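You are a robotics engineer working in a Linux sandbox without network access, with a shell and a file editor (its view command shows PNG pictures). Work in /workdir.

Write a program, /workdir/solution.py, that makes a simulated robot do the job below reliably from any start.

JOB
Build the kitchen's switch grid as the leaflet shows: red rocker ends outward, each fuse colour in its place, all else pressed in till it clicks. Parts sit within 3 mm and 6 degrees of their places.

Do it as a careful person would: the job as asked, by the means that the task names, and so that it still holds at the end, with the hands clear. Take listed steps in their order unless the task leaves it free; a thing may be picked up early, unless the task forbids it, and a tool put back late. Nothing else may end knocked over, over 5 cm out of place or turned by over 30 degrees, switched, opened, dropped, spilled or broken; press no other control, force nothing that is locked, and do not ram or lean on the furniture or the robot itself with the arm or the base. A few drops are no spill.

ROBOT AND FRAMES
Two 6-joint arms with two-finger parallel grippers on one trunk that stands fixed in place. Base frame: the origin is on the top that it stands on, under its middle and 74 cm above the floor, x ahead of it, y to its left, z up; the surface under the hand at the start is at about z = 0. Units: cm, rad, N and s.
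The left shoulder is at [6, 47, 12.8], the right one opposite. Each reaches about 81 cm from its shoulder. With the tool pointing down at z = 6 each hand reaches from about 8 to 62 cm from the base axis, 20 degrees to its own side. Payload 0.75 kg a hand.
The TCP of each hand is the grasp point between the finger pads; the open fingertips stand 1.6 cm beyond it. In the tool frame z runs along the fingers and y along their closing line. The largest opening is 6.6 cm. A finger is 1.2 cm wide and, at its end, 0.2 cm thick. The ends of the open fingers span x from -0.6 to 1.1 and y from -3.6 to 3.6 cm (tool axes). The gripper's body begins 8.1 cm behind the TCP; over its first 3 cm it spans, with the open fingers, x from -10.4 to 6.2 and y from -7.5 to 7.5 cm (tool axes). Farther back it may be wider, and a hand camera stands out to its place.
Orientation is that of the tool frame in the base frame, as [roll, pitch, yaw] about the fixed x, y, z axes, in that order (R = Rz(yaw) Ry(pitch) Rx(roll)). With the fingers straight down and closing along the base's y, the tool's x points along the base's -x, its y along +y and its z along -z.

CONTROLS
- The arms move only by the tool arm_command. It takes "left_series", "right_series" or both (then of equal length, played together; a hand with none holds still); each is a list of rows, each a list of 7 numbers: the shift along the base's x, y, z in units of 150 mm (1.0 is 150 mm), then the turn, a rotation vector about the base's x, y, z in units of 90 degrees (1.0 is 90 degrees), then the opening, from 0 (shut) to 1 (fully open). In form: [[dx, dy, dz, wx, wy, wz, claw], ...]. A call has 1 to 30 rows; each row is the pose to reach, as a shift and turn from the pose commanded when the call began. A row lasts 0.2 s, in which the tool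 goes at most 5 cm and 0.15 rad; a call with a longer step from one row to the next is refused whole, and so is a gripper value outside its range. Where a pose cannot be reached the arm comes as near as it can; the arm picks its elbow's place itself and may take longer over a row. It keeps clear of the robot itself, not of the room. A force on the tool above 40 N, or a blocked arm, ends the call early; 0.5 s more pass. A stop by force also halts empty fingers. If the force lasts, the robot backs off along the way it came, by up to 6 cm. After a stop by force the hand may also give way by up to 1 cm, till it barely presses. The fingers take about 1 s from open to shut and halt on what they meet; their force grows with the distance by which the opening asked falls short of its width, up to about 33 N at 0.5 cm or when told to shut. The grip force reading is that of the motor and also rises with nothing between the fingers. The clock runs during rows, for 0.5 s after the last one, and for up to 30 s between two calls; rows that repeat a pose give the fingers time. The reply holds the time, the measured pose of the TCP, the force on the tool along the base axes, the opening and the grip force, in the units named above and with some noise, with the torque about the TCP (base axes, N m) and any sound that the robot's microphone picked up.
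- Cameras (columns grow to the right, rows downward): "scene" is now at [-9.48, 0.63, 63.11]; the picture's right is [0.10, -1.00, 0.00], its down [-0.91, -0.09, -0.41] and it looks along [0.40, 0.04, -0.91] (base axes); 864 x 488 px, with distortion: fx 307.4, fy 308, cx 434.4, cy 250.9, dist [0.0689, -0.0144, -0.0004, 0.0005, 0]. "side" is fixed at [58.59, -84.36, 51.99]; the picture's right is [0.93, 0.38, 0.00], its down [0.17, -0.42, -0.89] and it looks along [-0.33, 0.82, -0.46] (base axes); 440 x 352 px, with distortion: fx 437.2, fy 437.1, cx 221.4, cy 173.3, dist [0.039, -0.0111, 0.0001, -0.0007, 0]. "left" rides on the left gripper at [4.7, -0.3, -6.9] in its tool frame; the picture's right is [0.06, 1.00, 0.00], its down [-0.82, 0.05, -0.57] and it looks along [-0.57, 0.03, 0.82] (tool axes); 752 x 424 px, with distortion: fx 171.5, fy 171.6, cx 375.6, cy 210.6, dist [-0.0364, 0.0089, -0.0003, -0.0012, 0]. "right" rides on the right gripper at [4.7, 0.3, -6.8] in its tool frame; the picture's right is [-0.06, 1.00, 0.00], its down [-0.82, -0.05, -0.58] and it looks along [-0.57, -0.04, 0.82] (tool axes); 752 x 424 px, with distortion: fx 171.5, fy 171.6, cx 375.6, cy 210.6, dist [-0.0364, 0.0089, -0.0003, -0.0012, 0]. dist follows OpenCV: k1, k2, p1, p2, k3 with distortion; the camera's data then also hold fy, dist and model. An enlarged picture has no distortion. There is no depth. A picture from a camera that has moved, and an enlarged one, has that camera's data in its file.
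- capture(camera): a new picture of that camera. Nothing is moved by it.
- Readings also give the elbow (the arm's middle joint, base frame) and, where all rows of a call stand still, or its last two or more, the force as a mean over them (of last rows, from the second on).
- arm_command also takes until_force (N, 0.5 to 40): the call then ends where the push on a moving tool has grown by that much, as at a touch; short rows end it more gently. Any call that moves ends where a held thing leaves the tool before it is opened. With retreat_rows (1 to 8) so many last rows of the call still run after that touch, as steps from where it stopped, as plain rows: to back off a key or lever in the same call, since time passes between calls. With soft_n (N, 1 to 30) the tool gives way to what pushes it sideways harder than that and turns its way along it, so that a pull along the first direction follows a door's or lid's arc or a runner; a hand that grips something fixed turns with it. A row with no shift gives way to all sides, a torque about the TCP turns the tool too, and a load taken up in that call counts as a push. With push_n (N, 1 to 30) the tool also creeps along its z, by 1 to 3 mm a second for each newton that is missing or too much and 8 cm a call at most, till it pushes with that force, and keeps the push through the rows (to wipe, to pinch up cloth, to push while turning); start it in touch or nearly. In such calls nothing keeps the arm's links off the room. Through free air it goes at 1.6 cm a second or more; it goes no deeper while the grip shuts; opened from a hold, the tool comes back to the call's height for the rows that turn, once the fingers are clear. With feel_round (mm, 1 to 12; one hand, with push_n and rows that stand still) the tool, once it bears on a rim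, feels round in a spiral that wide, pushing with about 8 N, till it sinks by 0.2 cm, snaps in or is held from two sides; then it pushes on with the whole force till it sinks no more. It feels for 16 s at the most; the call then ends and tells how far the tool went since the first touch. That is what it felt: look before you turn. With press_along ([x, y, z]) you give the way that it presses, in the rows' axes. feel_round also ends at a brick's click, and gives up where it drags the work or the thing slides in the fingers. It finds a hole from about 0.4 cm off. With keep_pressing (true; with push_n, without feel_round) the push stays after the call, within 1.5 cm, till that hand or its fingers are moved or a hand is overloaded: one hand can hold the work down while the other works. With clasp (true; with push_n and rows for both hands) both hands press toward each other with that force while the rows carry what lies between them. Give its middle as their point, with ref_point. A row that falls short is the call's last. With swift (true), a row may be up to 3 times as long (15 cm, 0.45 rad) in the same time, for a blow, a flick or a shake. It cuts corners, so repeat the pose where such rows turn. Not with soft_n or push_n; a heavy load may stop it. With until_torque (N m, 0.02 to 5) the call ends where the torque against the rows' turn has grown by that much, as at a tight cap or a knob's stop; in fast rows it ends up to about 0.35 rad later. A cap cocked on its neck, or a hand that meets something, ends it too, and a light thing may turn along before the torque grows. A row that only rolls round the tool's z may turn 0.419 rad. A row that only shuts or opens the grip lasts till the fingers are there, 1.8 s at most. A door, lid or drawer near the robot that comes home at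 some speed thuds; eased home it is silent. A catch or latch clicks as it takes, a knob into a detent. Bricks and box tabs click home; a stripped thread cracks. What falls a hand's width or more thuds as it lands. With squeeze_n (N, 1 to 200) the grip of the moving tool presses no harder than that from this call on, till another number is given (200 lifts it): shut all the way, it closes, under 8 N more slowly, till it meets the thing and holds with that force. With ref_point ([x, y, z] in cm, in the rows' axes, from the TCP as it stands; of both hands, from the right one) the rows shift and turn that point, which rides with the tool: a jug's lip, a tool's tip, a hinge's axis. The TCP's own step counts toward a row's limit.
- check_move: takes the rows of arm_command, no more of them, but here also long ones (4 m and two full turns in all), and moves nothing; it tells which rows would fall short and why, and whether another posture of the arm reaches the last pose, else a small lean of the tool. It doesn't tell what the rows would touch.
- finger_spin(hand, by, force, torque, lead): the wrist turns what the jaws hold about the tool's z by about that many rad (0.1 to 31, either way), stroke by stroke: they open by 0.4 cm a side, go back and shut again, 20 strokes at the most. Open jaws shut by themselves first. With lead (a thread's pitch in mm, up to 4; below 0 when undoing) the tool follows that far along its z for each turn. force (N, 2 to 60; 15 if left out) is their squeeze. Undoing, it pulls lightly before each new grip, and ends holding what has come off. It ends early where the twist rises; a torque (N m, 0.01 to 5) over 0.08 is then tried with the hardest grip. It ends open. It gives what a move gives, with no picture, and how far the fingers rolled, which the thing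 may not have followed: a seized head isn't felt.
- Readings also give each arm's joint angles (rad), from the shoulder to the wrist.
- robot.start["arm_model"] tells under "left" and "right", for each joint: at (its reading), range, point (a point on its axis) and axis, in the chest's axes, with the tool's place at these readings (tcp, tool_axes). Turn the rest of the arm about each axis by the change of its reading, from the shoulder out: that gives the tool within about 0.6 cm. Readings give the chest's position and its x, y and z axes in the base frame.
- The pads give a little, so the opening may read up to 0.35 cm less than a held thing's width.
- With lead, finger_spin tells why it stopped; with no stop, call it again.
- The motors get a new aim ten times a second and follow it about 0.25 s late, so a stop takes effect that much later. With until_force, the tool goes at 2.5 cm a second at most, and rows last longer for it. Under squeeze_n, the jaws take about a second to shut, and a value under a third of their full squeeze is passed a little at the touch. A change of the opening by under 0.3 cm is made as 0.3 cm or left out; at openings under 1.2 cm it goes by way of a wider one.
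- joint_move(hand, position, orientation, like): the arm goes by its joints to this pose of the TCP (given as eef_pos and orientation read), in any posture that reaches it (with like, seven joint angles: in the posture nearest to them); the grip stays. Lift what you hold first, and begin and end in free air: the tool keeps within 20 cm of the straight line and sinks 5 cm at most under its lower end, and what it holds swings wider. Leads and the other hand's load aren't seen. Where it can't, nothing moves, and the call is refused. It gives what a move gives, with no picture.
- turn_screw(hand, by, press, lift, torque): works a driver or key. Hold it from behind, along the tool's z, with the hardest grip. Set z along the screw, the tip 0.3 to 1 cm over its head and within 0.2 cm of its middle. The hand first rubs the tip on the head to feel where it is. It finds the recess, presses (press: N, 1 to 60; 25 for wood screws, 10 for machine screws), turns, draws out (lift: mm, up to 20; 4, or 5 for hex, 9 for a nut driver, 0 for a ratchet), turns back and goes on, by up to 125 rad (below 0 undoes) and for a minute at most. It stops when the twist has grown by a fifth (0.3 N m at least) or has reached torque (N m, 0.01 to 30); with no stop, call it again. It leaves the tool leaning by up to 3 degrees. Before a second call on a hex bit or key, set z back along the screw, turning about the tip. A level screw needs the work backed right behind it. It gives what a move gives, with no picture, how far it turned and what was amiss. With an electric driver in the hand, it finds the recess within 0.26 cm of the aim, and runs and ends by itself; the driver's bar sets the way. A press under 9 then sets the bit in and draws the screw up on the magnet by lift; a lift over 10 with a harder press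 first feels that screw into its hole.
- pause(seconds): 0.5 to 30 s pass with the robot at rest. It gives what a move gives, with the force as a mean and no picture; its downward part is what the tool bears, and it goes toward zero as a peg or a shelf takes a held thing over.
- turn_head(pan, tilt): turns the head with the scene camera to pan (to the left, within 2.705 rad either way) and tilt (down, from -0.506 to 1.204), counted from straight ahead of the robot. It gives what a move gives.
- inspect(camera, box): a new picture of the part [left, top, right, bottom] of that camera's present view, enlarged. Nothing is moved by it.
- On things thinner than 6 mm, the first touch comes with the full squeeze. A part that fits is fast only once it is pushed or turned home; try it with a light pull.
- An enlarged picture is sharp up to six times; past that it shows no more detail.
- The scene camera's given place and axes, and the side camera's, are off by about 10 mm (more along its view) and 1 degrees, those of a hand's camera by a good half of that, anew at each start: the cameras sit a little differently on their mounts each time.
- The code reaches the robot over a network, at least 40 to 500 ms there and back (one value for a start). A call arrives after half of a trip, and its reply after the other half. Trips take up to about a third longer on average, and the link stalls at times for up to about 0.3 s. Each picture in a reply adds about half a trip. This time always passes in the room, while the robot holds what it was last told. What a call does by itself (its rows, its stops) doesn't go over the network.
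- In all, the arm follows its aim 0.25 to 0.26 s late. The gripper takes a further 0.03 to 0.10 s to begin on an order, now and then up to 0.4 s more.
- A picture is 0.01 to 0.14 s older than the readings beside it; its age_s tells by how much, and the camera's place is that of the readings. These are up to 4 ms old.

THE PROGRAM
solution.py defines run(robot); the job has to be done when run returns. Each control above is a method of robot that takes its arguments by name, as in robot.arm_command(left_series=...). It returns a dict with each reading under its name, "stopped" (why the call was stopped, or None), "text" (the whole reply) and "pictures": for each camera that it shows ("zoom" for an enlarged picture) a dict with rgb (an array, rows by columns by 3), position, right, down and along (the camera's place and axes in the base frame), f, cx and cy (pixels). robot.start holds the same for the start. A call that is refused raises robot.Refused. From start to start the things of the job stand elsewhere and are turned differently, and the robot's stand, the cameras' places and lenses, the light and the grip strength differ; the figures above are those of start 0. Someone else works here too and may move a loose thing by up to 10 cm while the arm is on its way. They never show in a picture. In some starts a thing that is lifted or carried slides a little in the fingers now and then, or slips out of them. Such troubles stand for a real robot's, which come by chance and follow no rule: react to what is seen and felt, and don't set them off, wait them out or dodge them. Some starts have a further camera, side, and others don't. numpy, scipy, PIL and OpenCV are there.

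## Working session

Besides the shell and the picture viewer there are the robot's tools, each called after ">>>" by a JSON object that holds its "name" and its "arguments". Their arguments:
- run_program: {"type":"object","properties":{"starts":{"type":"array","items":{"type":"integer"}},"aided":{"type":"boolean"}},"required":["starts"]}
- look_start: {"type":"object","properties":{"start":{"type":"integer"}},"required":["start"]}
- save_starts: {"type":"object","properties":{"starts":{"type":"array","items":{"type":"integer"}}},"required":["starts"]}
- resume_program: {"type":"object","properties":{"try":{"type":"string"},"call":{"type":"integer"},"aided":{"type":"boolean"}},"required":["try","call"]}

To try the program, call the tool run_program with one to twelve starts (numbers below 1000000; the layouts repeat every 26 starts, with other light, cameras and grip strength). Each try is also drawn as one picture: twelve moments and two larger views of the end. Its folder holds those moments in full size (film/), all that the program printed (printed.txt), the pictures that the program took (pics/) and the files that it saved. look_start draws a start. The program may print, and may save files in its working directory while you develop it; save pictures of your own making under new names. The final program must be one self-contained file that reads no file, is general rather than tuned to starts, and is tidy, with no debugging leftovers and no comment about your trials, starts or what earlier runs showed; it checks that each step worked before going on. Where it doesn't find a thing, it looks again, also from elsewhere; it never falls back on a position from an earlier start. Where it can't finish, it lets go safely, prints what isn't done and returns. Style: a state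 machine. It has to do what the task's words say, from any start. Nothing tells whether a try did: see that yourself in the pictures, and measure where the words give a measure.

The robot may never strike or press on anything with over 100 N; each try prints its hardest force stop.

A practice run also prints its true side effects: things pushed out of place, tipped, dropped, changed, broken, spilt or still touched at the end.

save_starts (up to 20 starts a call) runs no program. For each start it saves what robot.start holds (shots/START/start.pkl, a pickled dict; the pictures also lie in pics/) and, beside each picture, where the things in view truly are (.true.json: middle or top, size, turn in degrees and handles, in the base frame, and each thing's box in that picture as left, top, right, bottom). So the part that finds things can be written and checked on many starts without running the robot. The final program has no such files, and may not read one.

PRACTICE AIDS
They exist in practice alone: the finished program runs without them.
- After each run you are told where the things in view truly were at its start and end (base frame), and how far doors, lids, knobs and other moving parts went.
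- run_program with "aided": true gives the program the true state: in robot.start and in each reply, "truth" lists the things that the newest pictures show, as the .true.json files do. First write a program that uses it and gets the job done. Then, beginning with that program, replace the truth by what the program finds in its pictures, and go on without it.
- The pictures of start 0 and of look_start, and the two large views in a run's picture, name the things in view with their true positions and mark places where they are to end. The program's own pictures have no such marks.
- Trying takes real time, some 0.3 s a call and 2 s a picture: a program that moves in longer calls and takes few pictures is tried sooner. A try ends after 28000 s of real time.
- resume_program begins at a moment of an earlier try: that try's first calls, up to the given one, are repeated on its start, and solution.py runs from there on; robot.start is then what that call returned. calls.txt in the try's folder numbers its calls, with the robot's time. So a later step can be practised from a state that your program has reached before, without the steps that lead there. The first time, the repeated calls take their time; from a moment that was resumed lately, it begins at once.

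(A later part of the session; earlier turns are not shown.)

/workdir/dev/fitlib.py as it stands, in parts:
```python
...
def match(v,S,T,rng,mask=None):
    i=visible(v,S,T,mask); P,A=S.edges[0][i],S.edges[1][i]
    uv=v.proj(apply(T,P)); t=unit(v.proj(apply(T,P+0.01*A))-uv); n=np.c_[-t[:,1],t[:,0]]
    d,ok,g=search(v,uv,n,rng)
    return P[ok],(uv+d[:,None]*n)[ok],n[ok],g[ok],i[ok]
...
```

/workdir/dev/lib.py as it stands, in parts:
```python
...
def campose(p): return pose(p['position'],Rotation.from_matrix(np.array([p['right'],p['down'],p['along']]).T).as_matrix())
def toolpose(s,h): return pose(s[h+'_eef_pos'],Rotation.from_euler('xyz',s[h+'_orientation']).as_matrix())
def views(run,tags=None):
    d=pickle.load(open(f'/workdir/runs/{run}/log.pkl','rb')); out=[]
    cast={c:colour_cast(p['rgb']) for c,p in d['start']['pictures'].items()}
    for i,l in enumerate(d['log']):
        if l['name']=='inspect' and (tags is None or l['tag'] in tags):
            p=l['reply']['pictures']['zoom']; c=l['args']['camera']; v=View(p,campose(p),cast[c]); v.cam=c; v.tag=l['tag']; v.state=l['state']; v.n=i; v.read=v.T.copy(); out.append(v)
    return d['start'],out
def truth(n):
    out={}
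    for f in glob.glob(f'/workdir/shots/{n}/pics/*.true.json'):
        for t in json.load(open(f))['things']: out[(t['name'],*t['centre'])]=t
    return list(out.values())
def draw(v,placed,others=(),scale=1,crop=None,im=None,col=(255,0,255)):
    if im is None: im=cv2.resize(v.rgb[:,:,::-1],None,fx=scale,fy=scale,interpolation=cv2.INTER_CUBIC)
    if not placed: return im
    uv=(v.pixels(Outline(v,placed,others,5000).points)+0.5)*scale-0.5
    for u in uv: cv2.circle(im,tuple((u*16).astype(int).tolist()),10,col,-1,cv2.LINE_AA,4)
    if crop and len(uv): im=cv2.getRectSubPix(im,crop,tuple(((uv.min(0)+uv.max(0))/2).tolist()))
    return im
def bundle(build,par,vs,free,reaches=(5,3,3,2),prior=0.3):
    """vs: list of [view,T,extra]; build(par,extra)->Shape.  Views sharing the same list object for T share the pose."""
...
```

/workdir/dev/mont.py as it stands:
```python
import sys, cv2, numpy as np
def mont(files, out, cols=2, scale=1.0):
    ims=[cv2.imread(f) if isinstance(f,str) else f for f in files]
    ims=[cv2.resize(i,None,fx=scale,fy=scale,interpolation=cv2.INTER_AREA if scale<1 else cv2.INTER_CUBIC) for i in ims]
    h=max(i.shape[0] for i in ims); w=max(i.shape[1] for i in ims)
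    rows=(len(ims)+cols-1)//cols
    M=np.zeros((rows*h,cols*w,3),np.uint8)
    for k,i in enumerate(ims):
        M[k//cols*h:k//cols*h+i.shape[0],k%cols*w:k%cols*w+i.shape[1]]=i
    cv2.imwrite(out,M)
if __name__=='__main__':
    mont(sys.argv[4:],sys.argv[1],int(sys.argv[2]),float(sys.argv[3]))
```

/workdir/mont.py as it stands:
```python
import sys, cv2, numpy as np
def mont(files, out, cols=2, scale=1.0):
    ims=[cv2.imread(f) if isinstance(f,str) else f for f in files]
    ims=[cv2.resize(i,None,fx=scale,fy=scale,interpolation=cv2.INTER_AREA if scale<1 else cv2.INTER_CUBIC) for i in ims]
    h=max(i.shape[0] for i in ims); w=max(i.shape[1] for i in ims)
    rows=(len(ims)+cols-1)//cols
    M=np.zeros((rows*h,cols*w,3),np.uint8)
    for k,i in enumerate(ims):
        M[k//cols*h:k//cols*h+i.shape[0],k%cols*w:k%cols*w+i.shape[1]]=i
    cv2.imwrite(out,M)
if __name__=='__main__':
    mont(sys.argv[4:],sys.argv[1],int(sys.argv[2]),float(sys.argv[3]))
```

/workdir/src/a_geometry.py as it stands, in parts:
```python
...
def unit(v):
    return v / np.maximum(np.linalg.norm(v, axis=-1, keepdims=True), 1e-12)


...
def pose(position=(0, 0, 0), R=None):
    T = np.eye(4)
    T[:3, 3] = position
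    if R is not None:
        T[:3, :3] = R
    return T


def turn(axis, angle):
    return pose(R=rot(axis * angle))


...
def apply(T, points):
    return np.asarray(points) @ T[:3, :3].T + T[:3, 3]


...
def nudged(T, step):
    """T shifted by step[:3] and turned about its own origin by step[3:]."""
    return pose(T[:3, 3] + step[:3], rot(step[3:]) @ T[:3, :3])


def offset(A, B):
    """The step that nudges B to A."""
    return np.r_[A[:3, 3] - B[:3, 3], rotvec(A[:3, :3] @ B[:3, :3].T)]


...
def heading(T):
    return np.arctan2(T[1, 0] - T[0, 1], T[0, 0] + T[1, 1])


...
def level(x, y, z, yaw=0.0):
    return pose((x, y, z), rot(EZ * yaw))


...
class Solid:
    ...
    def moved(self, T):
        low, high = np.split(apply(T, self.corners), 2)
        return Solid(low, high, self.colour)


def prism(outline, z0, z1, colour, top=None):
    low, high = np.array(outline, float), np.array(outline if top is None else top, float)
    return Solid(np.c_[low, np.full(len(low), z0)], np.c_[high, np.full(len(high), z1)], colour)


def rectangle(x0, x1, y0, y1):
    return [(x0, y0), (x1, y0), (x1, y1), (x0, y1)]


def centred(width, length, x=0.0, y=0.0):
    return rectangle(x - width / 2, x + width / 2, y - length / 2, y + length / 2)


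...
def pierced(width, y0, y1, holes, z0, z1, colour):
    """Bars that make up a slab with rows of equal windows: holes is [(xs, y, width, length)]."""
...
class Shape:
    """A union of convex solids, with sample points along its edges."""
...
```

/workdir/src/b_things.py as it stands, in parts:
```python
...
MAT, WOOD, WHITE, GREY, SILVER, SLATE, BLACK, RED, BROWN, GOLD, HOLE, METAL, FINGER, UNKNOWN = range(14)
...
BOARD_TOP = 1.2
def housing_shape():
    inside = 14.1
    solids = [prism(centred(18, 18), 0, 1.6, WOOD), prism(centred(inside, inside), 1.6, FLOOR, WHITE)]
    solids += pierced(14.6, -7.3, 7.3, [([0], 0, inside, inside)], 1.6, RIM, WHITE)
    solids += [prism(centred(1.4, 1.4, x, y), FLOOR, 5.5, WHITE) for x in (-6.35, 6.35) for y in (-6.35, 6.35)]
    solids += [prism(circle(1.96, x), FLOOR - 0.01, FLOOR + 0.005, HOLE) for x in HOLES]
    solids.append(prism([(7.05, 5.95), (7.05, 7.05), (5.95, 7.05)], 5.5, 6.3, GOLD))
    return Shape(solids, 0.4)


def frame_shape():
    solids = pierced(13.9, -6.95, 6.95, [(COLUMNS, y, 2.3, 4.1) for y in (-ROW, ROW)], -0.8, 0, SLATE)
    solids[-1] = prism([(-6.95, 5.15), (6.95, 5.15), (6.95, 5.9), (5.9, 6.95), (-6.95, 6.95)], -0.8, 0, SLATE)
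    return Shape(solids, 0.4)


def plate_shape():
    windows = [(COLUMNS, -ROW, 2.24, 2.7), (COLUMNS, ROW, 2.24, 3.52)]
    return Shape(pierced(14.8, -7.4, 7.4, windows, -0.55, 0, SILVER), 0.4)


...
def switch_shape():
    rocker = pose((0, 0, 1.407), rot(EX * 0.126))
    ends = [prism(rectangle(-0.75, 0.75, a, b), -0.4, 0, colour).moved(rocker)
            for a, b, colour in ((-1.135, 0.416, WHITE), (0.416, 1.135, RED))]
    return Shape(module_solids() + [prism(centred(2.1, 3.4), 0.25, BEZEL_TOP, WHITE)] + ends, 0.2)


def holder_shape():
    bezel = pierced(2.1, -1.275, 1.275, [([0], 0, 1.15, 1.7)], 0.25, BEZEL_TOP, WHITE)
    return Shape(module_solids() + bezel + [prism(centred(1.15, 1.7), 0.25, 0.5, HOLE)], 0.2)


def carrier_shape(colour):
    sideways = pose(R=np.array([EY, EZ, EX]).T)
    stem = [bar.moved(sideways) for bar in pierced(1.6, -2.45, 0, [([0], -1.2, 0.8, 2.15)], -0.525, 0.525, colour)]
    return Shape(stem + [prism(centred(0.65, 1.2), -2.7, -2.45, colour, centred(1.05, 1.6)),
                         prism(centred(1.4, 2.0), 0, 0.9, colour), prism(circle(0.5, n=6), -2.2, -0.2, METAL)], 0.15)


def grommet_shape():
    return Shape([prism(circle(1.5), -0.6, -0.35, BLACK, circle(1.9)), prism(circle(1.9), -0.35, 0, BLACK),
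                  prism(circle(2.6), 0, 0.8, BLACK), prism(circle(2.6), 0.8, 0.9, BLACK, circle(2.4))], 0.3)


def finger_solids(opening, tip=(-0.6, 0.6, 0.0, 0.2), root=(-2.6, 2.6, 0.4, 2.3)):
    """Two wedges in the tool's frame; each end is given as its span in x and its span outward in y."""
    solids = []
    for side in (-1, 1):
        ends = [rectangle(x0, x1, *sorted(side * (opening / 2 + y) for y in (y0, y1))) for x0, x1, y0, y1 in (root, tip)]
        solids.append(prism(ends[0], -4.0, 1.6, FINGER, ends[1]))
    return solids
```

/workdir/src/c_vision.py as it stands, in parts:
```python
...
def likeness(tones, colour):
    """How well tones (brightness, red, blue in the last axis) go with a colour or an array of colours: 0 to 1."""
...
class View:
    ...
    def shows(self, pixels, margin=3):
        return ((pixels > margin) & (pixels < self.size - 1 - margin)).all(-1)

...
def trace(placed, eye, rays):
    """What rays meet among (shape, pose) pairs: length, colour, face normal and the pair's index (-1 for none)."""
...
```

View /workdir/v/a.png

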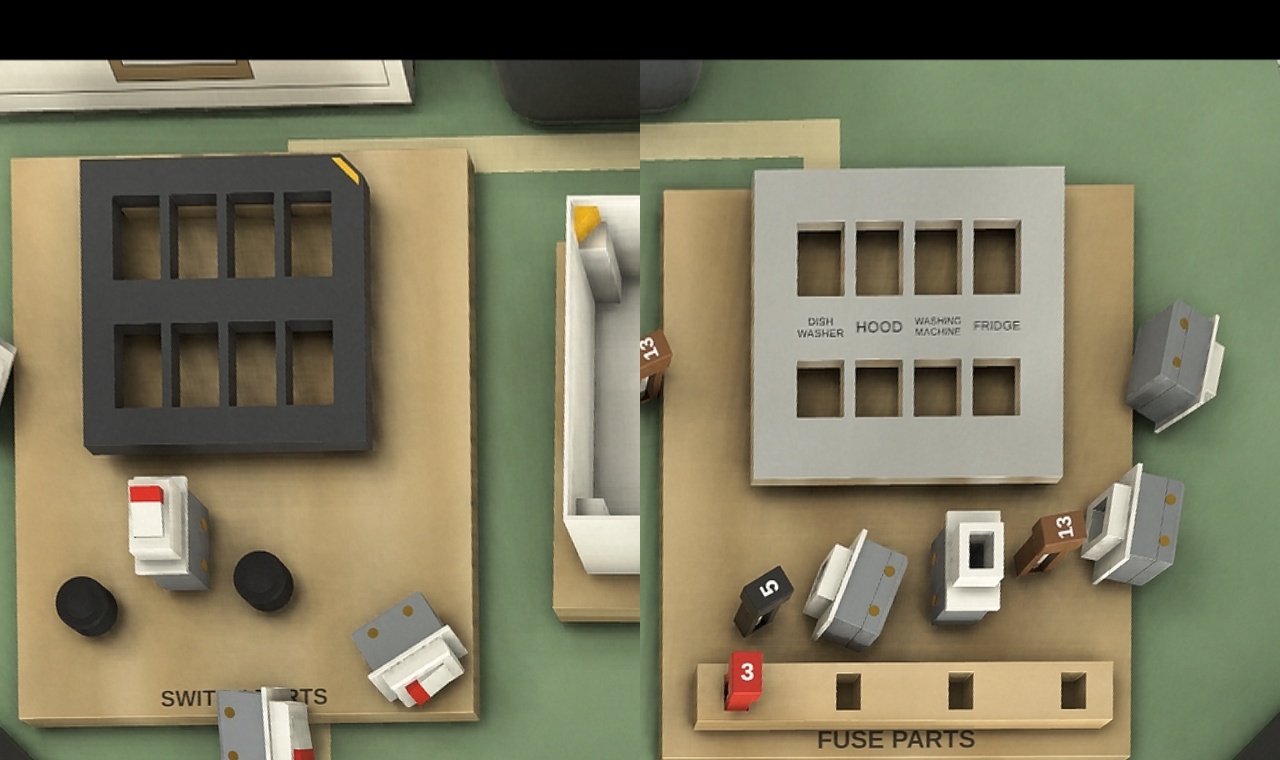

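```bash
cd /workdir/dev; cat > b1.py <<'E'
from lib import *
FR,PL=frame_shape(),plate_shape()
def left(p,ex): 
    T=level(p['fx'],p['fy'],2.9,-np.pi/2)
    return Shape([prism(centred(p['L'],p['W']),0,1.2,WOOD)]+[s.moved(T) for s in FR.solids],0.3)
def right(p,ex):
    T=level(p['fx'],p['fy'],p['fz'],-np.pi/2)
    rack=pierced(p['rW'],-p['rL']/2,p['rL']/2,[([(k-1.5)*p['pitch'] for k in range(4)],0,p['sw'],p['sl'])],1.2,p['rz'],WOOD)
    return Shape([prism(centred(p['L'],p['W']),0,1.2,WOOD)]+[s.moved(T) for s in PL.solids]+[s.moved(level(p['rx'],p['ry'],0,-np.pi/2)) for s in rack],0.3)
def multi(v,S,T,amp,n,others=()):
    g=np.random.default_rng(0)
    return max((Fit(v,[(S,U)],U,others,reaches=(16,12,8,5,3,2),spread=(2,2,1,.02,.02,.1),most=400) for U in [nudged(T,g.normal(size=6)*amp) for _ in range(n)]),key=lambda f:f.support)
st,V=views('007_start8')
for k,build,par,T0,h in ((0,left,dict(L=28,W=22.5,fx=5.5,fy=1.0),level(30,29.8,0,0.01),'left'),(1,right,dict(L=29,W=23.5,fx=6.3,fy=-0.1,fz=2.65,rW=20,rL=2.7,pitch=5.4,sw=1.15,sl=1.7,rz=2.5,rx=-11,ry=0),level(28.2,-22.9,0,0),'right')):
    S=build(par,0); f=multi(V[k],S,T0,np.array([.4,.4,.1,0,0,.01]),30); print(f.support,f.T[:3,3]); vs=[[V[k],[f.T],0]]
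    for v in [v for v in V if v.cam==h][:13]:
        g=multi(v,S,f.T,np.array([.8,.8,.4,.015,.015,.02]),25)
        if g.support>0.2: vs.append([v,[g.T],0])
    par=bundle(build,par,vs,list(par),(10,8,6,4,3,2,2,2))
    mont([draw(v,[(build(par,0),T[0])]) for v,T,_ in vs[:4]],f'/workdir/v/{"ab"[k]}.png',2,0.9)
E
time python b1.py
```

```text
0.4426615787463967 [30.285 28.925  0.034]Traceback (most recent call last):
  File "/workdir/dev/b1.py", line 19, in <module>
    par=bundle(build,par,vs,list(par),(10,8,6,4,3,2,2,2))
  File "/workdir/dev/lib.py", line 35, in bundle
    T=Tb[0]; S=build(par,ex); o=Outline(v,[(S,T)],(),3000); found,across,worth=o.search(v,np.eye(4),reach); P=apply(inv(T),o.points)
                                                                               ~~~~~~~~^^^^^^^^^^^^^^^^^^^
  File "/workdir/src/c_vision.py", line 139, in search
    colours = (view.colours(line) + view.colours(line + aside) + view.colours(line - aside)) / 3
               ~~~~~~~~~~~~^^^^^^
  File "/workdir/src/c_vision.py", line 79, in colours
    return cv2.remap(self.image, pixels.astype(np.float32), None, cv2.INTER_LINEAR, borderMode=cv2.BORDER_REPLICATE)
           ~~~~~~~~~^^^^^^^^^^^^^^^^^^^^^^^^^^^^^^^^^^^^^^^^^^^^^^^^^^^^^^^^^^^^^^^^^^^^^^^^^^^^^^^^^^^^^^^^^^^^^^^^
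cv2.error: OpenCV(4.12.0) /io/opencv/modules/imgproc/src/imgwarp.cpp:1703: error: (-215:Assertion failed) !_map1.empty() in function 'remap'


real	0m9.792s
user	0m10.767s
sys	0m0.145s
```

View /workdir/v/b.png

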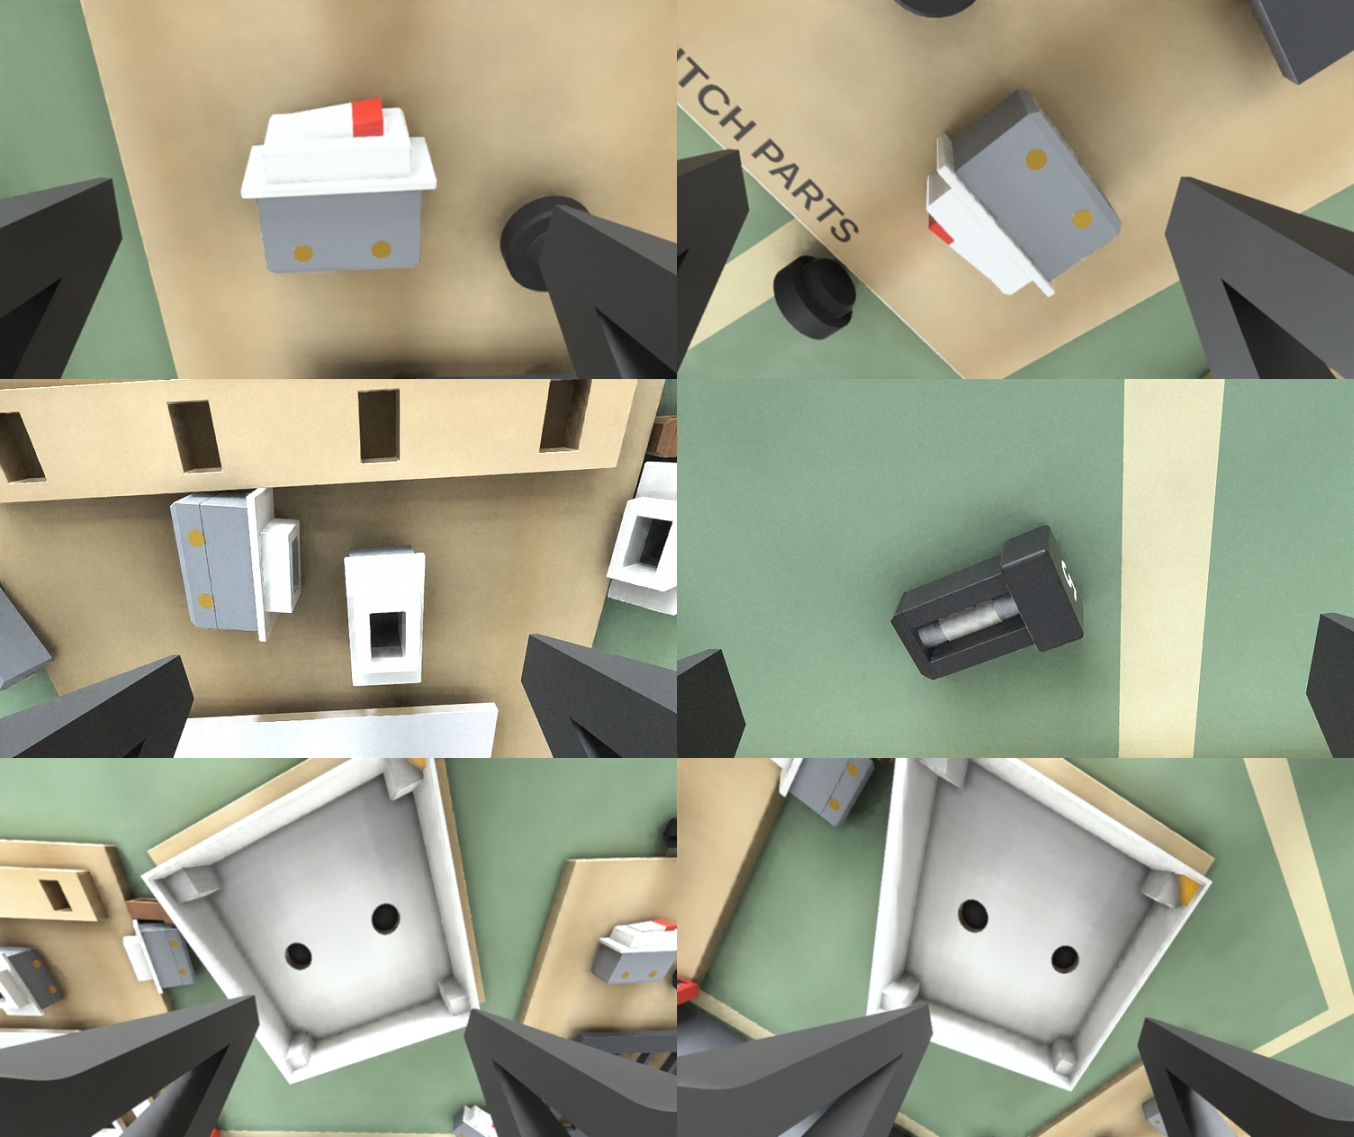

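```bash
cd /workdir/dev; sed -i "s/if g.support>0.2: vs.append(\[v,\[g.T\],0\])/if g.support>0.25 and g.count>150: vs.append([v,[g.T,g.T,(.5,.5,.5,.02,.02,.02)],0])/; s/key=lambda f:f.support)/key=lambda f:f.support*min(1,f.count\/150))/" b1.py; time python b1.py && python ../mont.py ../v/c.png 1 0.8 ../v/a.png ../v/b.png
```

```text
0.4426615787463967 [30.285 28.925  0.034]
L=27.963(0.015) W=22.037(0.040) fx=5.515(0.008) fy=0.474(0.020) | sup [0.53 0.5  0.56 0.62 0.65 0.5  0.41 0.48 0.57 0.55 0.53 0.31]
0.2992819947820145 [ 27.76  -22.392   0.945]
L=27.985(0.015) W=22.971(0.012) fx=6.313(0.006) fy=-0.004(0.004) fz=2.717(0.010) rW=19.984(0.015) rL=2.805(0.004) pitch=5.406(0.006) sw=1.163(0.008) sl=1.753(0.010) rz=2.419(0.009) rx=-11.188(0.006) ry=-0.003(0.006) | sup [0.49 0.6  0.72 0.52 0.63 0.57 0.62 0.73 0.53 0.77 0.54 0.7  0.38 0.56]
real	0m37.171s
user	0m53.054s
sys	0m0.272s
```

```bash
cd /workdir
python - <<'E'
s=open('/workdir/src/b_things.py').read()
s=s.replace("""    return Shape(solids, 0.4)


def plate_shape""","""    stripe = prism([(6.6, 5.5), (6.75, 5.7), (5.7, 6.75), (5.5, 6.6)], 0, 0.01, GOLD)
    return Shape(solids + [stripe], 0.4)


def plate_shape""")
i=s.index('def finger_solids')
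s=s[:i]+'''def switch_board_shape():
    return Shape([prism(centred(22, 28), 0, BOARD_TOP, WOOD)], 0.5)


def fuse_board_shape():
    rack = pierced(20, -12.6, -9.8, [((-8.1, -2.7, 2.7, 8.1), -11.2, 1.16, 1.75)], BOARD_TOP, 2.4, WOOD)
    return Shape([prism(centred(23, 28), 0, BOARD_TOP, WOOD)] + rack, 0.5)


@functools.lru_cache(maxsize=64)
def fingers_shape(opening):
    """Two wedges in the tip frame: the tool's frame, moved to the middle between the finger ends."""
    solids = []
    for side in (-1, 1):
        root, tip = (rectangle(x0, x1, *sorted(side * (opening / 2 + y) for y in ys))
                     for x0, x1, *ys in ((-2.58, 1.57, 0.6, 2.81), (-0.5, 0.5, -0.01, 0.16)))
        solids.append(prism(root, -5.6, 0, FINGER, tip))
    return Shape(solids, 0.1)


FUSES = {'red fuse': RED, 'brown fuse': BROWN, 'black fuse': BLACK}
SHAPES = {'housing': housing_shape(), 'frame': frame_shape(), 'plate': plate_shape(), 'grommet': grommet_shape(),
          'switch board': switch_board_shape(), 'fuse board': fuse_board_shape(), 'switch': switch_shape(),
          'holder': holder_shape(), **{kind: carrier_shape(colour) for kind, colour in FUSES.items()}}
HALF_TURN = turn(EZ, np.pi)


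class Thing:
    """Something on the table: its kind and its pose."""

    def __init__(self, kind, T):
        self.kind, self.T = kind, T

    @property
    def shape(self):
        return SHAPES[self.kind]

    @property
    def middle(self):
        return apply(self.T, self.shape.middle)

    def __iter__(self):
        return iter((self.shape, self.T))
'''
open('/workdir/src/b_things.py','w').write(s)
E
cat > src/d_search.py <<'E'


# ---------------------------------------------------------------- finding things in pictures

def square_grid(count, step):
    """Points (x, y) of a grid about the origin, as an array of rows and columns."""
    line = (np.arange(count) - (count - 1) / 2) * step
    return np.stack(np.meshgrid(line, line), -1)


def sight_axes(rays):
    """For each ray a rotation whose z runs along it."""
    side = unit(np.cross(rays, np.where(np.abs(rays[..., :1]) < 0.9, EX, EY)))
    return np.stack([side, np.cross(rays, side), rays], -1)


class Cover:
    """How a thing's colours agree with the pixels that it would cover, apart from what the others hide."""

    def __init__(self, view, thing, others=(), count=40):
        eye = view.T[:3, 3]
        step = 2 * thing.shape.radius / count
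        points = thing.middle + square_grid(count, step).reshape(-1, 2) @ sight_axes(unit(thing.middle - eye))[:, :2].T
        pixels = view.pixels(points)
        _, colour, _, index = trace([thing, *others], eye, unit(points - eye))
        own = (index == 0) & view.shows(pixels)
        self.colour, self.area = colour[own], own.sum() * step ** 2
        tones = view.tones(view.colours(pixels[None])[0, own])
        self.match = likeness(tones, self.colour)
        ground = np.maximum(likeness(tones, MAT), likeness(tones, WOOD))
        self.gain = float((1.4 * self.match - 0.4 - 0.8 * ground).sum() * step ** 2)

    def share(self, colour):
        return float(self.match[self.colour == colour].sum() / ((self.colour == colour).sum() + 1))


def find_level_thing(view, kind, height, yaws, middle, span):
    """The places within span of the middle where a large, level thing goes best with the view's colours."""
    shape, eye, step = SHAPES[kind], view.T[:3, 3], 0.5
    top = height + shape.high[2]
    count = int(2 * shape.radius / step) + 8
    around = square_grid(count + int(2 * span / step), step)
    pixels = view.pixels(np.dstack([around + middle, np.full(around.shape[:2], top)]))
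    tones, shown = view.tones(view.colours(pixels)), view.shows(pixels)
    main = WOOD if 'board' in kind else shape.colours[1]
    if main == WOOD:
        evidence = likeness(tones, WOOD) - likeness(tones, MAT)
    else:
        evidence = np.maximum(likeness(tones, main), likeness(tones, GREY) * (main == WHITE)) * 2 - 1
    evidence = (evidence * shown).astype(np.float32)
    rays = unit(np.c_[square_grid(count, step).reshape(-1, 2) + middle, np.full(count ** 2, top)] - eye)
    found = []
    for yaw in yaws:
        inside = (trace([(shape, level(*middle, height, yaw))], eye, rays)[1] == main).reshape(count, count)
        near = cv2.dilate(inside.astype(np.uint8), np.ones((7, 7)))
        scores = cv2.matchTemplate(evidence, (2.0 * inside - near).astype(np.float32), cv2.TM_CCORR)
        _, score, _, corner = cv2.minMaxLoc(scores)
        found.append((score / near.sum(), level(*(middle + np.array(corner) * step - span), height, yaw)))
    return [T for _, T in sorted(found, key=lambda entry: -entry[0])]


class Templates:
    """Small pictures of a part from all sides, for a first guess at its pose."""

    SIDE = 22

    def __init__(self, shape, colours):
        self.shape, self.step = shape, (2 * shape.radius + 0.3) / self.SIDE
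        count = 3 * self.SIDE
        grid = square_grid(count, self.step / 3).reshape(-1, 2)
        heights = 1 - (np.arange(180) + 0.5) / 90
        angles = np.arange(180) * np.pi * (3 - 5 ** 0.5)
        sights = np.c_[np.sqrt(1 - heights ** 2)[:, None] * np.c_[np.cos(angles), np.sin(angles)], heights]
        pictures, turns = [], []
        for axes in sight_axes(sights[sights[:, 0] > 0]):
            eye = shape.middle - 35 * axes[:, 2]
            colour = trace([(shape, np.eye(4))], eye, unit(35 * axes[:, 2] + grid @ axes[:, :2].T))[1].reshape(count, count)
            layers = np.dstack([colour == c for c in colours] + [colour != UNKNOWN]).astype(np.float32)
            for angle in np.arange(0, 360, 15):
                spin = cv2.getRotationMatrix2D(((count - 1) / 2, (count - 1) / 2), float(-angle), 1)
                pictures.append(cv2.resize(cv2.warpAffine(layers, spin, (count, count)), (self.SIDE, self.SIDE),
                                           interpolation=cv2.INTER_AREA).ravel())
                turns.append(rot(EZ * np.radians(angle)) @ axes.T)
        self.pictures, self.turns = np.array(pictures), np.array(turns)

    def guesses(self, view, layers, points, most, each):
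        """For the best few of the points: the likeliest poses of a part whose middle lies there."""
        axes = sight_axes(unit(points - view.T[:3, 3]))
        grid = square_grid(self.SIDE, self.step).reshape(-1, 2)
        pixels = view.pixels(points[:, None] + grid @ axes[:, :, :2].transpose(0, 2, 1)).astype(np.float32)
        patches = cv2.remap(layers, pixels, None, cv2.INTER_LINEAR).reshape(len(points), -1)
        scores = patches @ self.pictures.T * self.step ** 2
        groups = []
        while len(groups) < most and scores.max() > 0.08 * self.shape.radius ** 2:
            apart = np.linalg.norm(points - points[scores.max(1).argmax()], axis=1)
            near = np.flatnonzero(apart < 0.3 * self.shape.radius)
            best, where, poses = scores[near].max(0), near[scores[near].argmax(0)], []
            for _ in range(each):
                k = best.argmax()
                R = axes[where[k]] @ self.turns[k]
                poses.append(pose(points[where[k]] - R @ self.shape.middle, R))
                for alike in (self.turns[k], self.turns[k] * (-1, -1, 1)):
                    best[(self.turns * alike).sum((1, 2)) > 1 + 2 * np.cos(0.5)] = -np.inf
            groups.append(poses)
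            scores[apart < 0.65 * self.shape.radius] = -np.inf
        return groups


FAMILIES = {'module': ('holder', (WHITE, GREY)), 'grommet': ('grommet', (BLACK,)),
            **{kind: (kind, (colour, METAL)) for kind, colour in FUSES.items()}}


def family_of(kind):
    return 'module' if kind in ('switch', 'holder') else kind


@functools.lru_cache(maxsize=None)
def templates(family):
    kind, colours = FAMILIES['red fuse' if family in FUSES else family]
    return templates('red fuse') if family in FUSES and family != 'red fuse' else Templates(SHAPES[kind], colours)


class Sighting(Thing):
    """A small part fitted to a view, with a score for how much of the picture it explains."""

    def __init__(self, view, kind, T, others, reach=0.5, spread=(1, 1, 1, 0.3, 0.3, 0.3)):
        shape = SHAPES[kind]
        scale = view.f / np.linalg.norm(apply(T, shape.middle) - view.T[:3, 3])
        first = int(np.clip(reach * scale, 3, 22))
        self.fit = Fit(view, [(shape, T)], T, others, (first, (first + 2) // 2, (first + 8) // 4, 2), spread, 260)
        super().__init__(kind, self.fit.T)
        self.cover = Cover(view, self, others)
        self.score = self.cover.gain + 0.8 * self.cover.area * self.fit.support
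        self.quality = self.score / max(self.cover.area, 0.6 * shape.radius ** 2)


def module_variants(view, sighting, others):
    """A module as a holder and as a switch either way round; only its top tells them apart."""
    variants = [Sighting(view, kind, T, others, 0.25) for kind, T in
                (('holder', sighting.T), ('switch', sighting.T), ('switch', sighting.T @ HALF_TURN))]
    for variant in variants:
        variant.score += 2 * variant.cover.share(RED) + variant.cover.share(HOLE)
    return variants


def find_parts(view, families, points, others, most=5, each=4):
    """Sightings of small parts whose middles lie at about some of the points (a grid, or several at other heights)."""
    eye = view.T[:3, 3]
    scale = view.f / np.median(np.linalg.norm(points - eye, axis=1))
    pixels = view.pixels(points)
    points, pixels = points[view.shows(pixels)], pixels[view.shows(pixels)].astype(int)
    if not len(points):
        return []
    tones = view.tones(view.image)
    ground = np.maximum(likeness(tones, MAT), likeness(tones, WOOD))
    free = np.ones(ground.shape, np.float32)
    for shape, T in others:
        for solid in shape.solids:
            if solid.colour != WOOD:
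                cv2.fillConvexPoly(free, cv2.convexHull(view.pixels(apply(T, solid.corners)).astype(np.int32)), 0)
    free = cv2.erode(free, np.ones((3, 3)))
    sightings = []
    for family in families:
        kind, colours = FAMILIES[family]
        layers = np.dstack([1.4 * likeness(tones, colour) for colour in colours] + [-0.4 - 0.8 * ground]) * free[..., None]
        width = int(scale * (2.2 if family == 'module' else 1.3))
        filled = layers[..., :-1].max(2) if family == 'module' else layers[..., 0]
        likely = cv2.blur(filled * (1 - ground), (width, width))[pixels[:, 1], pixels[:, 0]]
        chosen = np.argsort(-likely)[:min(700, (likely > (0.6 if family == 'module' else 0.4)).sum())]
        if not len(chosen):
            continue
        layers = cv2.GaussianBlur(layers, (0, 0), 0.35 * scale * templates(family).step)
        for poses in templates(family).guesses(view, layers, points[chosen], most, each):
            best = max((Sighting(view, kind, T, others) for T in poses), key=lambda s: s.score)
            if family == 'module':
                best = max(module_variants(view, best, others), key=lambda s: s.score)
            sightings.append(best)
    return sightings
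E
cat > dev/s1.py <<'E'
from lib import *
cv2.setNumThreads(1)
ims=[]
for run,n in [(f'006_start{n}',n) for n in range(1,7)]:
    st,V=views(run,['survey']); v=V[0]; t0=time.process_time(); things=[]
    for kind,h,yaws,mid,span in (('switch board',0,np.radians(np.arange(-102,-77,4)),(32,27),12),('fuse board',0,np.radians(np.arange(-102,-77,4)),(32,-27),12),
        ('housing',0,np.radians(np.arange(0,90,6)),(30,0),14),('frame',2.9,np.radians(np.arange(0,180,6)),(36,26),14),('plate',2.7,np.radians(np.arange(0,180,6)),(36,-26),14)):
        T=find_level_thing(v,kind,h,yaws,np.array(mid),span)[0]
        f=Fit(v,[(SHAPES[kind],T)],T,reaches=(12,8,5,3,2),spread=(2,2,1,.02,.02,.1)); things.append(Thing(kind,f.T))
        print(n,kind,T[:3,3],f.T[:3,3],np.degrees(heading(f.T)).round(1),round(f.support,2),round(time.process_time()-t0,2))
    ims.append(draw(v,things))
mont(ims,'/workdir/v/a.png',2,0.9)
E
cd dev; export OMP_NUM_THREADS=1; python s1.py
```

```text
1 switch board [32.  32.5  0. ] [32.275 32.566  0.529] -90.3 0.4 0.03
1 fuse board [ 33.  -18.5   0. ] [ 33.096 -18.361  -0.493] -89.9 0.54 0.08
1 housing [26.  7.  0.] [25.965  7.221 -0.694] -1.1 0.59 0.2
1 frame [37.5 33.   2.9] [38.483 33.576  1.617] 89.8 0.56 0.29
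1 plate [ 39.  -18.5   2.7] [ 39.473 -18.486   1.768] 89.8 0.54 0.4
2 switch board [33.  23.5  0. ] [32.823 23.397  1.123] -89.0 0.29 0.03
2 fuse board [ 33.5 -28.    0. ] [ 33.238 -28.206   0.723] -89.9 0.52 0.08
2 housing [25.  -1.5  0. ] [24.196 -1.741  0.641] 63.0 0.68 0.18
2 frame [39.  24.   2.9] [38.766 23.874  2.956] 90.1 0.58 0.27
2 plate [ 40.5 -28.5   2.7] [ 40.206 -28.432   2.83 ] 89.6 0.43 0.35
3 switch board [29.5 24.   0. ] [29.97  23.826 -0.107] -90.1 0.33 0.03
3 fuse board [ 29.5 -28.    0. ] [ 29.215 -28.268   0.354] -89.8 0.4 0.08
3 housing [32. -2.  0.] [32.036 -2.265  0.355] -0.8 0.62 0.17
3 frame [35.5 24.5  2.9] [35.455 24.326  2.87 ] 90.0 0.5 0.26
3 plate [ 36.  -28.5   2.7] [ 35.843 -28.493   2.596] 90.4 0.42 0.34
4 switch board [30. 31.  0.] [30.041 30.991  0.106] -92.6 0.33 0.02
4 fuse board [ 29.5 -23.    0. ] [ 28.785 -22.289   1.648] -89.9 0.44 0.08
4 housing [31.   3.5  0. ] [29.968  3.588  1.691] 3.0 0.58 0.18
4 frame [35.5 31.5  2.9] [34.655 30.987  4.043] 87.6 0.6 0.27
4 plate [ 36.5 -23.    2.7] [ 35.316 -22.389   4.049] 90.2 0.47 0.37
5 switch board [29.  26.5  0. ] [29.45  26.744 -0.009] -89.2 0.39 0.03
5 fuse board [ 29.5 -22.5   0. ] [ 30.859 -22.989  -2.166] -89.9 0.44 0.08
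5 housing [28.5  3.   0. ] [29.922  3.437 -2.659] 87.4 0.63 0.18
5 frame [34.  27.   2.9] [35.796 27.907  0.384] 91.0 0.54 0.28
5 plate [ 35.5 -22.5   2.7] [ 37.234 -23.215   0.034] 89.6 0.48 0.38
6 switch board [32.5 24.   0. ] [32.917 23.96   0.544] -90.2 0.43 0.03
6 fuse board [ 32.5 -26.5   0. ] [ 33.336 -27.055  -1.638] -90.3 0.5 0.08
6 housing [33.  -1.5  0. ] [34.151 -1.508 -1.672] 17.1 0.55 0.18
6 frame [38.5 24.   2.9] [39.362 24.646  1.436] 89.4 0.54 0.27
6 plate [ 38.5 -26.5   2.7] [ 40.16  -27.429   0.337] 88.8 0.45 0.36
```

View /workdir/v/a.png

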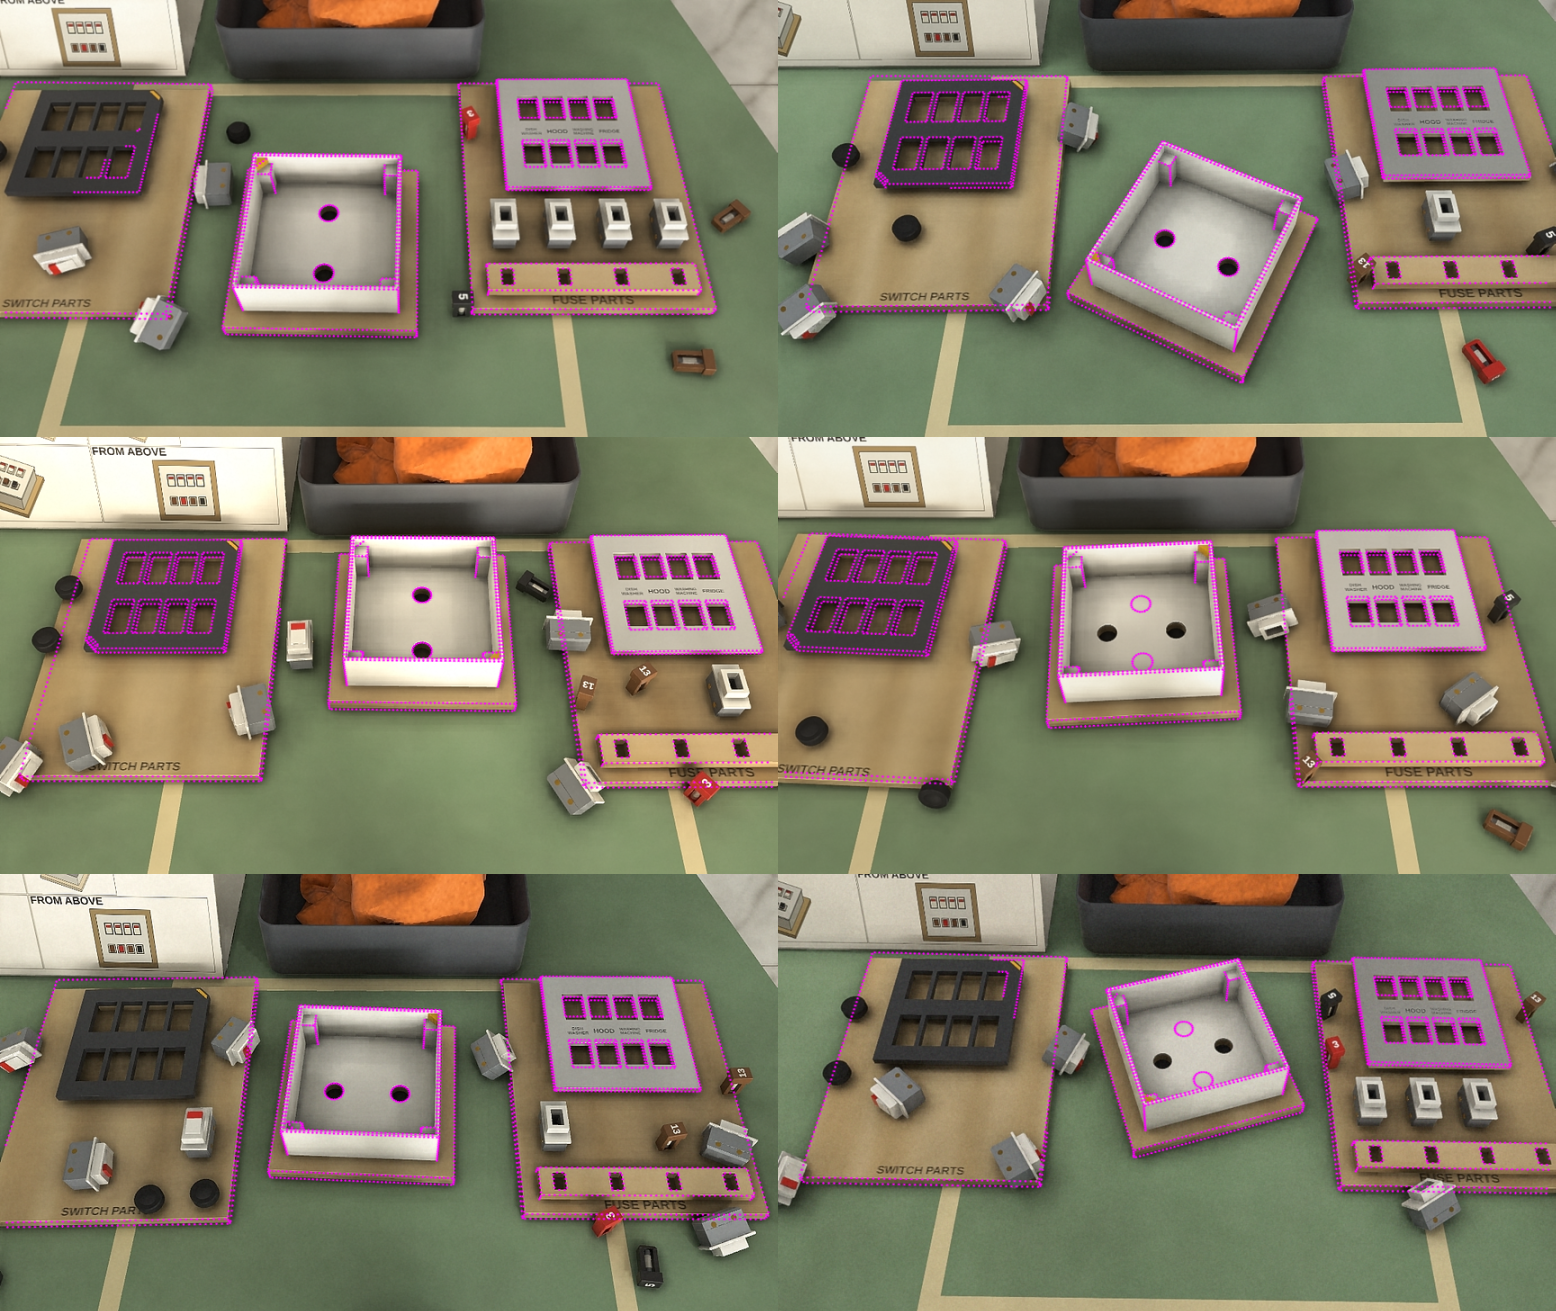

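```bash
cd /workdir; sed -i 's/centred(22, 28)/centred(23, 28)/' src/b_things.py; cat > dev/k1.py <<'E'
from lib import *
from scipy.optimize import least_squares
cv2.setNumThreads(1)
def big(v,kind,h,yaws,mid,span):
    T=find_level_thing(v,kind,h,yaws,np.array(mid),span)[0]
    c=[]
    for q in ((0,) if 'board' in kind else range(4)):
        U=T@turn(EZ,q*np.pi/2); f=Fit(v,[(SHAPES[kind],U)],U,reaches=(16,10,6,3,2,2),spread=(2,2,2,.02,.02,.1)); cv=Cover(v,Thing(kind,f.T),count=120)
        c.append((f.support+0.3*(cv.share(GOLD)+cv.share(HOLE)),q,f))
    return max(c)[2]
out={}
for n in (7,8,10,13):
    st,V=views(f'007_start{n}'); fits={}
    for k,kind,h,yaws,mid,span in ((0,'switch board',0,np.radians(np.arange(-102,-77,4)),(32,27),12),(1,'fuse board',0,np.radians(np.arange(-102,-77,4)),(32,-27),12),
        (2,'housing',0,np.radians(np.arange(0,90,6)),(30,0),14),(0,'frame',2.9,np.radians(np.arange(0,90,6)),(36,26),14),(1,'plate',2.7,np.radians(np.arange(0,90,6)),(36,-26),14)):
        fits[kind]=(big(V[k],kind,h,yaws,mid,span),h)
    def res(x):
        r=[x[:6]/[1,1,1.5,.02,.02,.02]]
        C=nudged(V[0].T,x[:6])@inv(V[0].T)
        for i,(k,(f,h)) in enumerate(fits.items()):
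            L=np.linalg.cholesky(np.linalg.inv(np.linalg.inv(f.information)+np.diag([.03,.03,.03,.002,.002,.002])**2)).T
            r.append(L@offset(C@f.T,level(*x[6+3*i:8+3*i],h,x[8+3*i])))
        return np.concatenate(r)
    x=np.r_[np.zeros(6),np.concatenate([[*f.T[:2,3],heading(f.T)] for f,h in fits.values()])]
    s=least_squares(res,x,loss='soft_l1'); x=s.x; print(n,x[:6],np.abs(s.fun).max())
    W=[Thing(k,level(*x[6+3*i:8+3*i],h,x[8+3*i])) for i,(k,(f,h)) in enumerate(fits.items())]
    for t in W: print('  ',t.kind,t.T[:2,3],np.degrees(heading(t.T)).round(1),round(fits[t.kind][0].support,2))
    print('  ',inv(W[0].T)@W[3].T[:,3],inv(W[1].T)@W[4].T[:,3],[(t['name'],t['centre'],t['yaw']) for t in truth(n) if t['size'][0]>10])
    g=np.random.default_rng(0); obs=[]
    for h in ('left','right'):
        M=inv(toolpose(st,h))@campose(st['pictures'][h]); prev=np.zeros(6)
        for v in [v for v in V if v.cam==h]:
            c=[]
            for k in range(24):
                v.T=nudged(v.read,(prev if k<8 else 0)+g.normal(size=6)*[.7,.7,.7,.025,.025,.025]*(k>0)); f=Fit(v,W,v.T,reaches=(24,16,10,6,3,2),spread=(2,2,2,.1,.1,.1),most=350)
                c.append((f.support,v.T@inv(f.T)@v.T))
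                if f.support>0.42: break
            v.T=max(c,key=lambda a:a[0])[1]; f=Fit(v,W,v.T,reaches=(4,3,2,2),most=1500); v.T=v.T@inv(f.T)@v.T; prev=offset(v.T,v.read)
            obs.append(dict(h=h,tool=v.read@inv(M),M=M,cam=v.T,info=f.information,sup=f.support,n=v.n,state=v.state))
            if n==7 : print(h,v.n,k,round(f.support,2),prev*[1,1,1,57,57,57])
    out[n]=(obs,[(t.kind,t.T) for t in W],st['arm_model'],st['chest position'])
pickle.dump(out,open('cal.pkl','wb'))
E
cd dev; export OMP_NUM_THREADS=1; time python k1.py
```

```text
7 [-0.    -0.    -0.935  0.003 -0.     0.001] 7.345097600460121
   switch board [34.688 23.659] -90.1 0.54
   fuse board [ 34.621 -28.37 ] -90.1 0.51
   housing [32.528 -2.692] -91.4 0.64
   frame [40.233 23.673] -90.0 0.57
   plate [ 41.182 -28.467] -90.1 0.39
   [-0.02   5.546  2.9    1.   ] [0.085 6.561 2.7   1.   ] [('switch housing', [32.9, -1.8, 3.4], -91.0), ('grid frame', [40.5, 24.5, 2.5], -90.0)]
left 7 0 0.41 [-0.513 -1.177  1.011  2.288 -1.7   -2.749]
left 12 0 0.47 [-0.548 -0.65   1.126  1.552 -1.747 -2.82 ]
left 17 0 0.57 [-0.17  -0.334  1.076  0.59  -2.102 -3.095]
left 22 0 0.49 [ 0.063 -0.64   1.256  1.252 -1.669 -2.879]
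left 28 0 0.46 [-0.382 -1.145  0.943  1.523 -1.618 -3.124]
left 33 0 0.57 [-0.018 -1.311  0.994  1.57  -1.506 -3.143]
left 39 0 0.84 [-0.242 -1.381  0.952  1.126 -1.626 -2.935]
left 44 0 0.44 [-0.983 -0.227  0.582  1.962 -2.719 -2.867]
left 49 0 0.63 [-0.103 -1.281  1.128  3.005 -1.898 -2.907]
left 54 0 0.6 [-0.881 -1.678  0.689  1.809 -1.256 -3.243]
left 60 0 0.58 [-0.429 -1.256  1.369  1.168 -1.01  -3.271]
left 65 0 0.5 [-0.319 -0.476  1.278  1.339 -1.271 -2.914]
left 70 23 0.28 [ 0.148 -0.605  2.164  1.451  0.878 -2.954]
left 75 0 0.54 [-0.664 -0.791  0.863  1.108 -2.52  -2.648]
left 77 0 0.43 [-0.627 -1.226  0.784  1.261 -2.232 -2.483]
left 79 2 0.43 [-0.685 -1.213  0.785  1.253 -2.236 -2.481]
left 81 23 0.36 [-0.735 -1.179  0.762  1.243 -2.296 -2.556]
left 83 23 0.39 [-0.727 -1.168  0.761  1.268 -2.221 -2.564]
left 85 23 0.4 [-0.679 -1.082  0.761  1.209 -2.195 -2.585]
left 87 23 0.39 [-0.709 -1.065  0.789  1.212 -2.002 -2.754]
right 8 23 0.4 [ 0.606 -0.689 -1.204  1.154 -0.681  0.601]
right 13 23 0.35 [ 0.593 -0.156 -1.124  1.339 -0.877  0.758]
right 18 1 0.46 [-0.244 -0.028 -1.523  3.547  0.207  0.97 ]
right 23 0 0.44 [-1.026  0.134 -1.17   1.626 -0.374  0.438]
right 29 23 0.39 [-0.241 -1.558 -1.211  1.581 -1.401  0.667]
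right 34 23 0.36 [-1.402 -1.411 -1.048  1.092 -1.962  0.812]
right 40 0 0.43 [-0.577 -2.083 -2.017  1.975 -1.108  0.364]
right 45 23 0.29 [ 0.453  0.36  -0.097  1.    -1.185  0.763]
right 50 6 0.55 [-0.59  -0.682 -1.514 -0.342 -2.333 -0.349]
right 55 23 0.37 [-0.023 -1.738 -0.542  1.324 -0.287  1.347]
right 61 23 0.38 [-0.523 -0.465 -1.548  2.198  0.722  0.79 ]
right 66 0 0.52 [ 0.029  0.054 -1.265  1.432 -1.341  0.563]
right 71 23 0.36 [ 1.405 -0.38  -0.649  1.166  2.23   0.423]
right 89 23 0.39 [ 0.198 -0.039 -1.404  2.058 -0.345  0.834]
right 91 23 0.41 [ 0.208 -0.493 -1.377  1.595 -0.638  0.784]
right 93 23 0.39 [ 0.256 -0.49  -1.371  1.568 -0.437  0.729]
right 95 23 0.39 [ 0.302 -0.508 -1.385  1.596 -0.305  0.692]
right 97 23 0.4 [ 0.299 -0.56  -1.404  1.607 -0.216  0.744]
right 99 23 0.41 [ 0.186 -0.588 -1.434  1.681 -0.54   0.721]
right 101 23 0.37 [ 0.184 -0.505 -1.523  1.557 -0.412  0.54 ]
8 [-0.     0.    -0.135  0.017  0.01  -0.   ] 2.21836548344069
   switch board [29.635 31.026] -89.6 0.53
   fuse board [ 27.198 -21.427] -90.1 0.5
   housing [29.544  6.19 ] -0.7 0.66
   frame [35.153 31.085] -89.6 0.64
   plate [ 33.531 -21.45 ] -90.1 0.49
   [-0.02   5.518  2.9    1.   ] [0.015 6.333 2.7   1.   ] [('switch housing', [29.7, 4.7, 3.4], -1.0), ('grid frame', [35.5, 29.5, 2.5], -90.0)]
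10 [ 0.    -0.     0.462  0.006  0.01   0.   ] 4.342189455580419
   switch board [35.6 34.6] -89.9 0.46
   fuse board [ 34.734 -17.477] -93.7 0.67
   housing [25.669  7.612] -82.3 0.72
   frame [41.125 34.622] -89.9 0.48
   plate [ 41.308 -17.929] -94.0 0.5
   [-0.013  5.526  2.9    1.   ] [0.029 6.589 2.7   1.   ] [('switch housing', [25.0, 7.5, 3.4], -82.0), ('grid frame', [40.5, 34.5, 2.5], -90.0)]
13 [-0.    -0.     0.892  0.001  0.005 -0.   ] 2.0591563250348015
   switch board [35.803 33.652] -90.5 0.44
   fuse board [ 35.383 -18.35 ] -90.4 0.52
   housing [24.9    6.587] -179.2 0.66
   frame [41.333 33.628] -90.5 0.61
   plate [ 41.681 -18.42 ] -90.5 0.58
   [-0.023  5.531  2.9    1.   ] [0.028 6.299 2.7   1.   ] [('switch housing', [24.3, 7.4, 3.4], -179.0), ('grid frame', [40.5, 34.5, 2.5], -90.0)]
real	0m38.488s
user	0m37.409s
sys	0m0.683s
```

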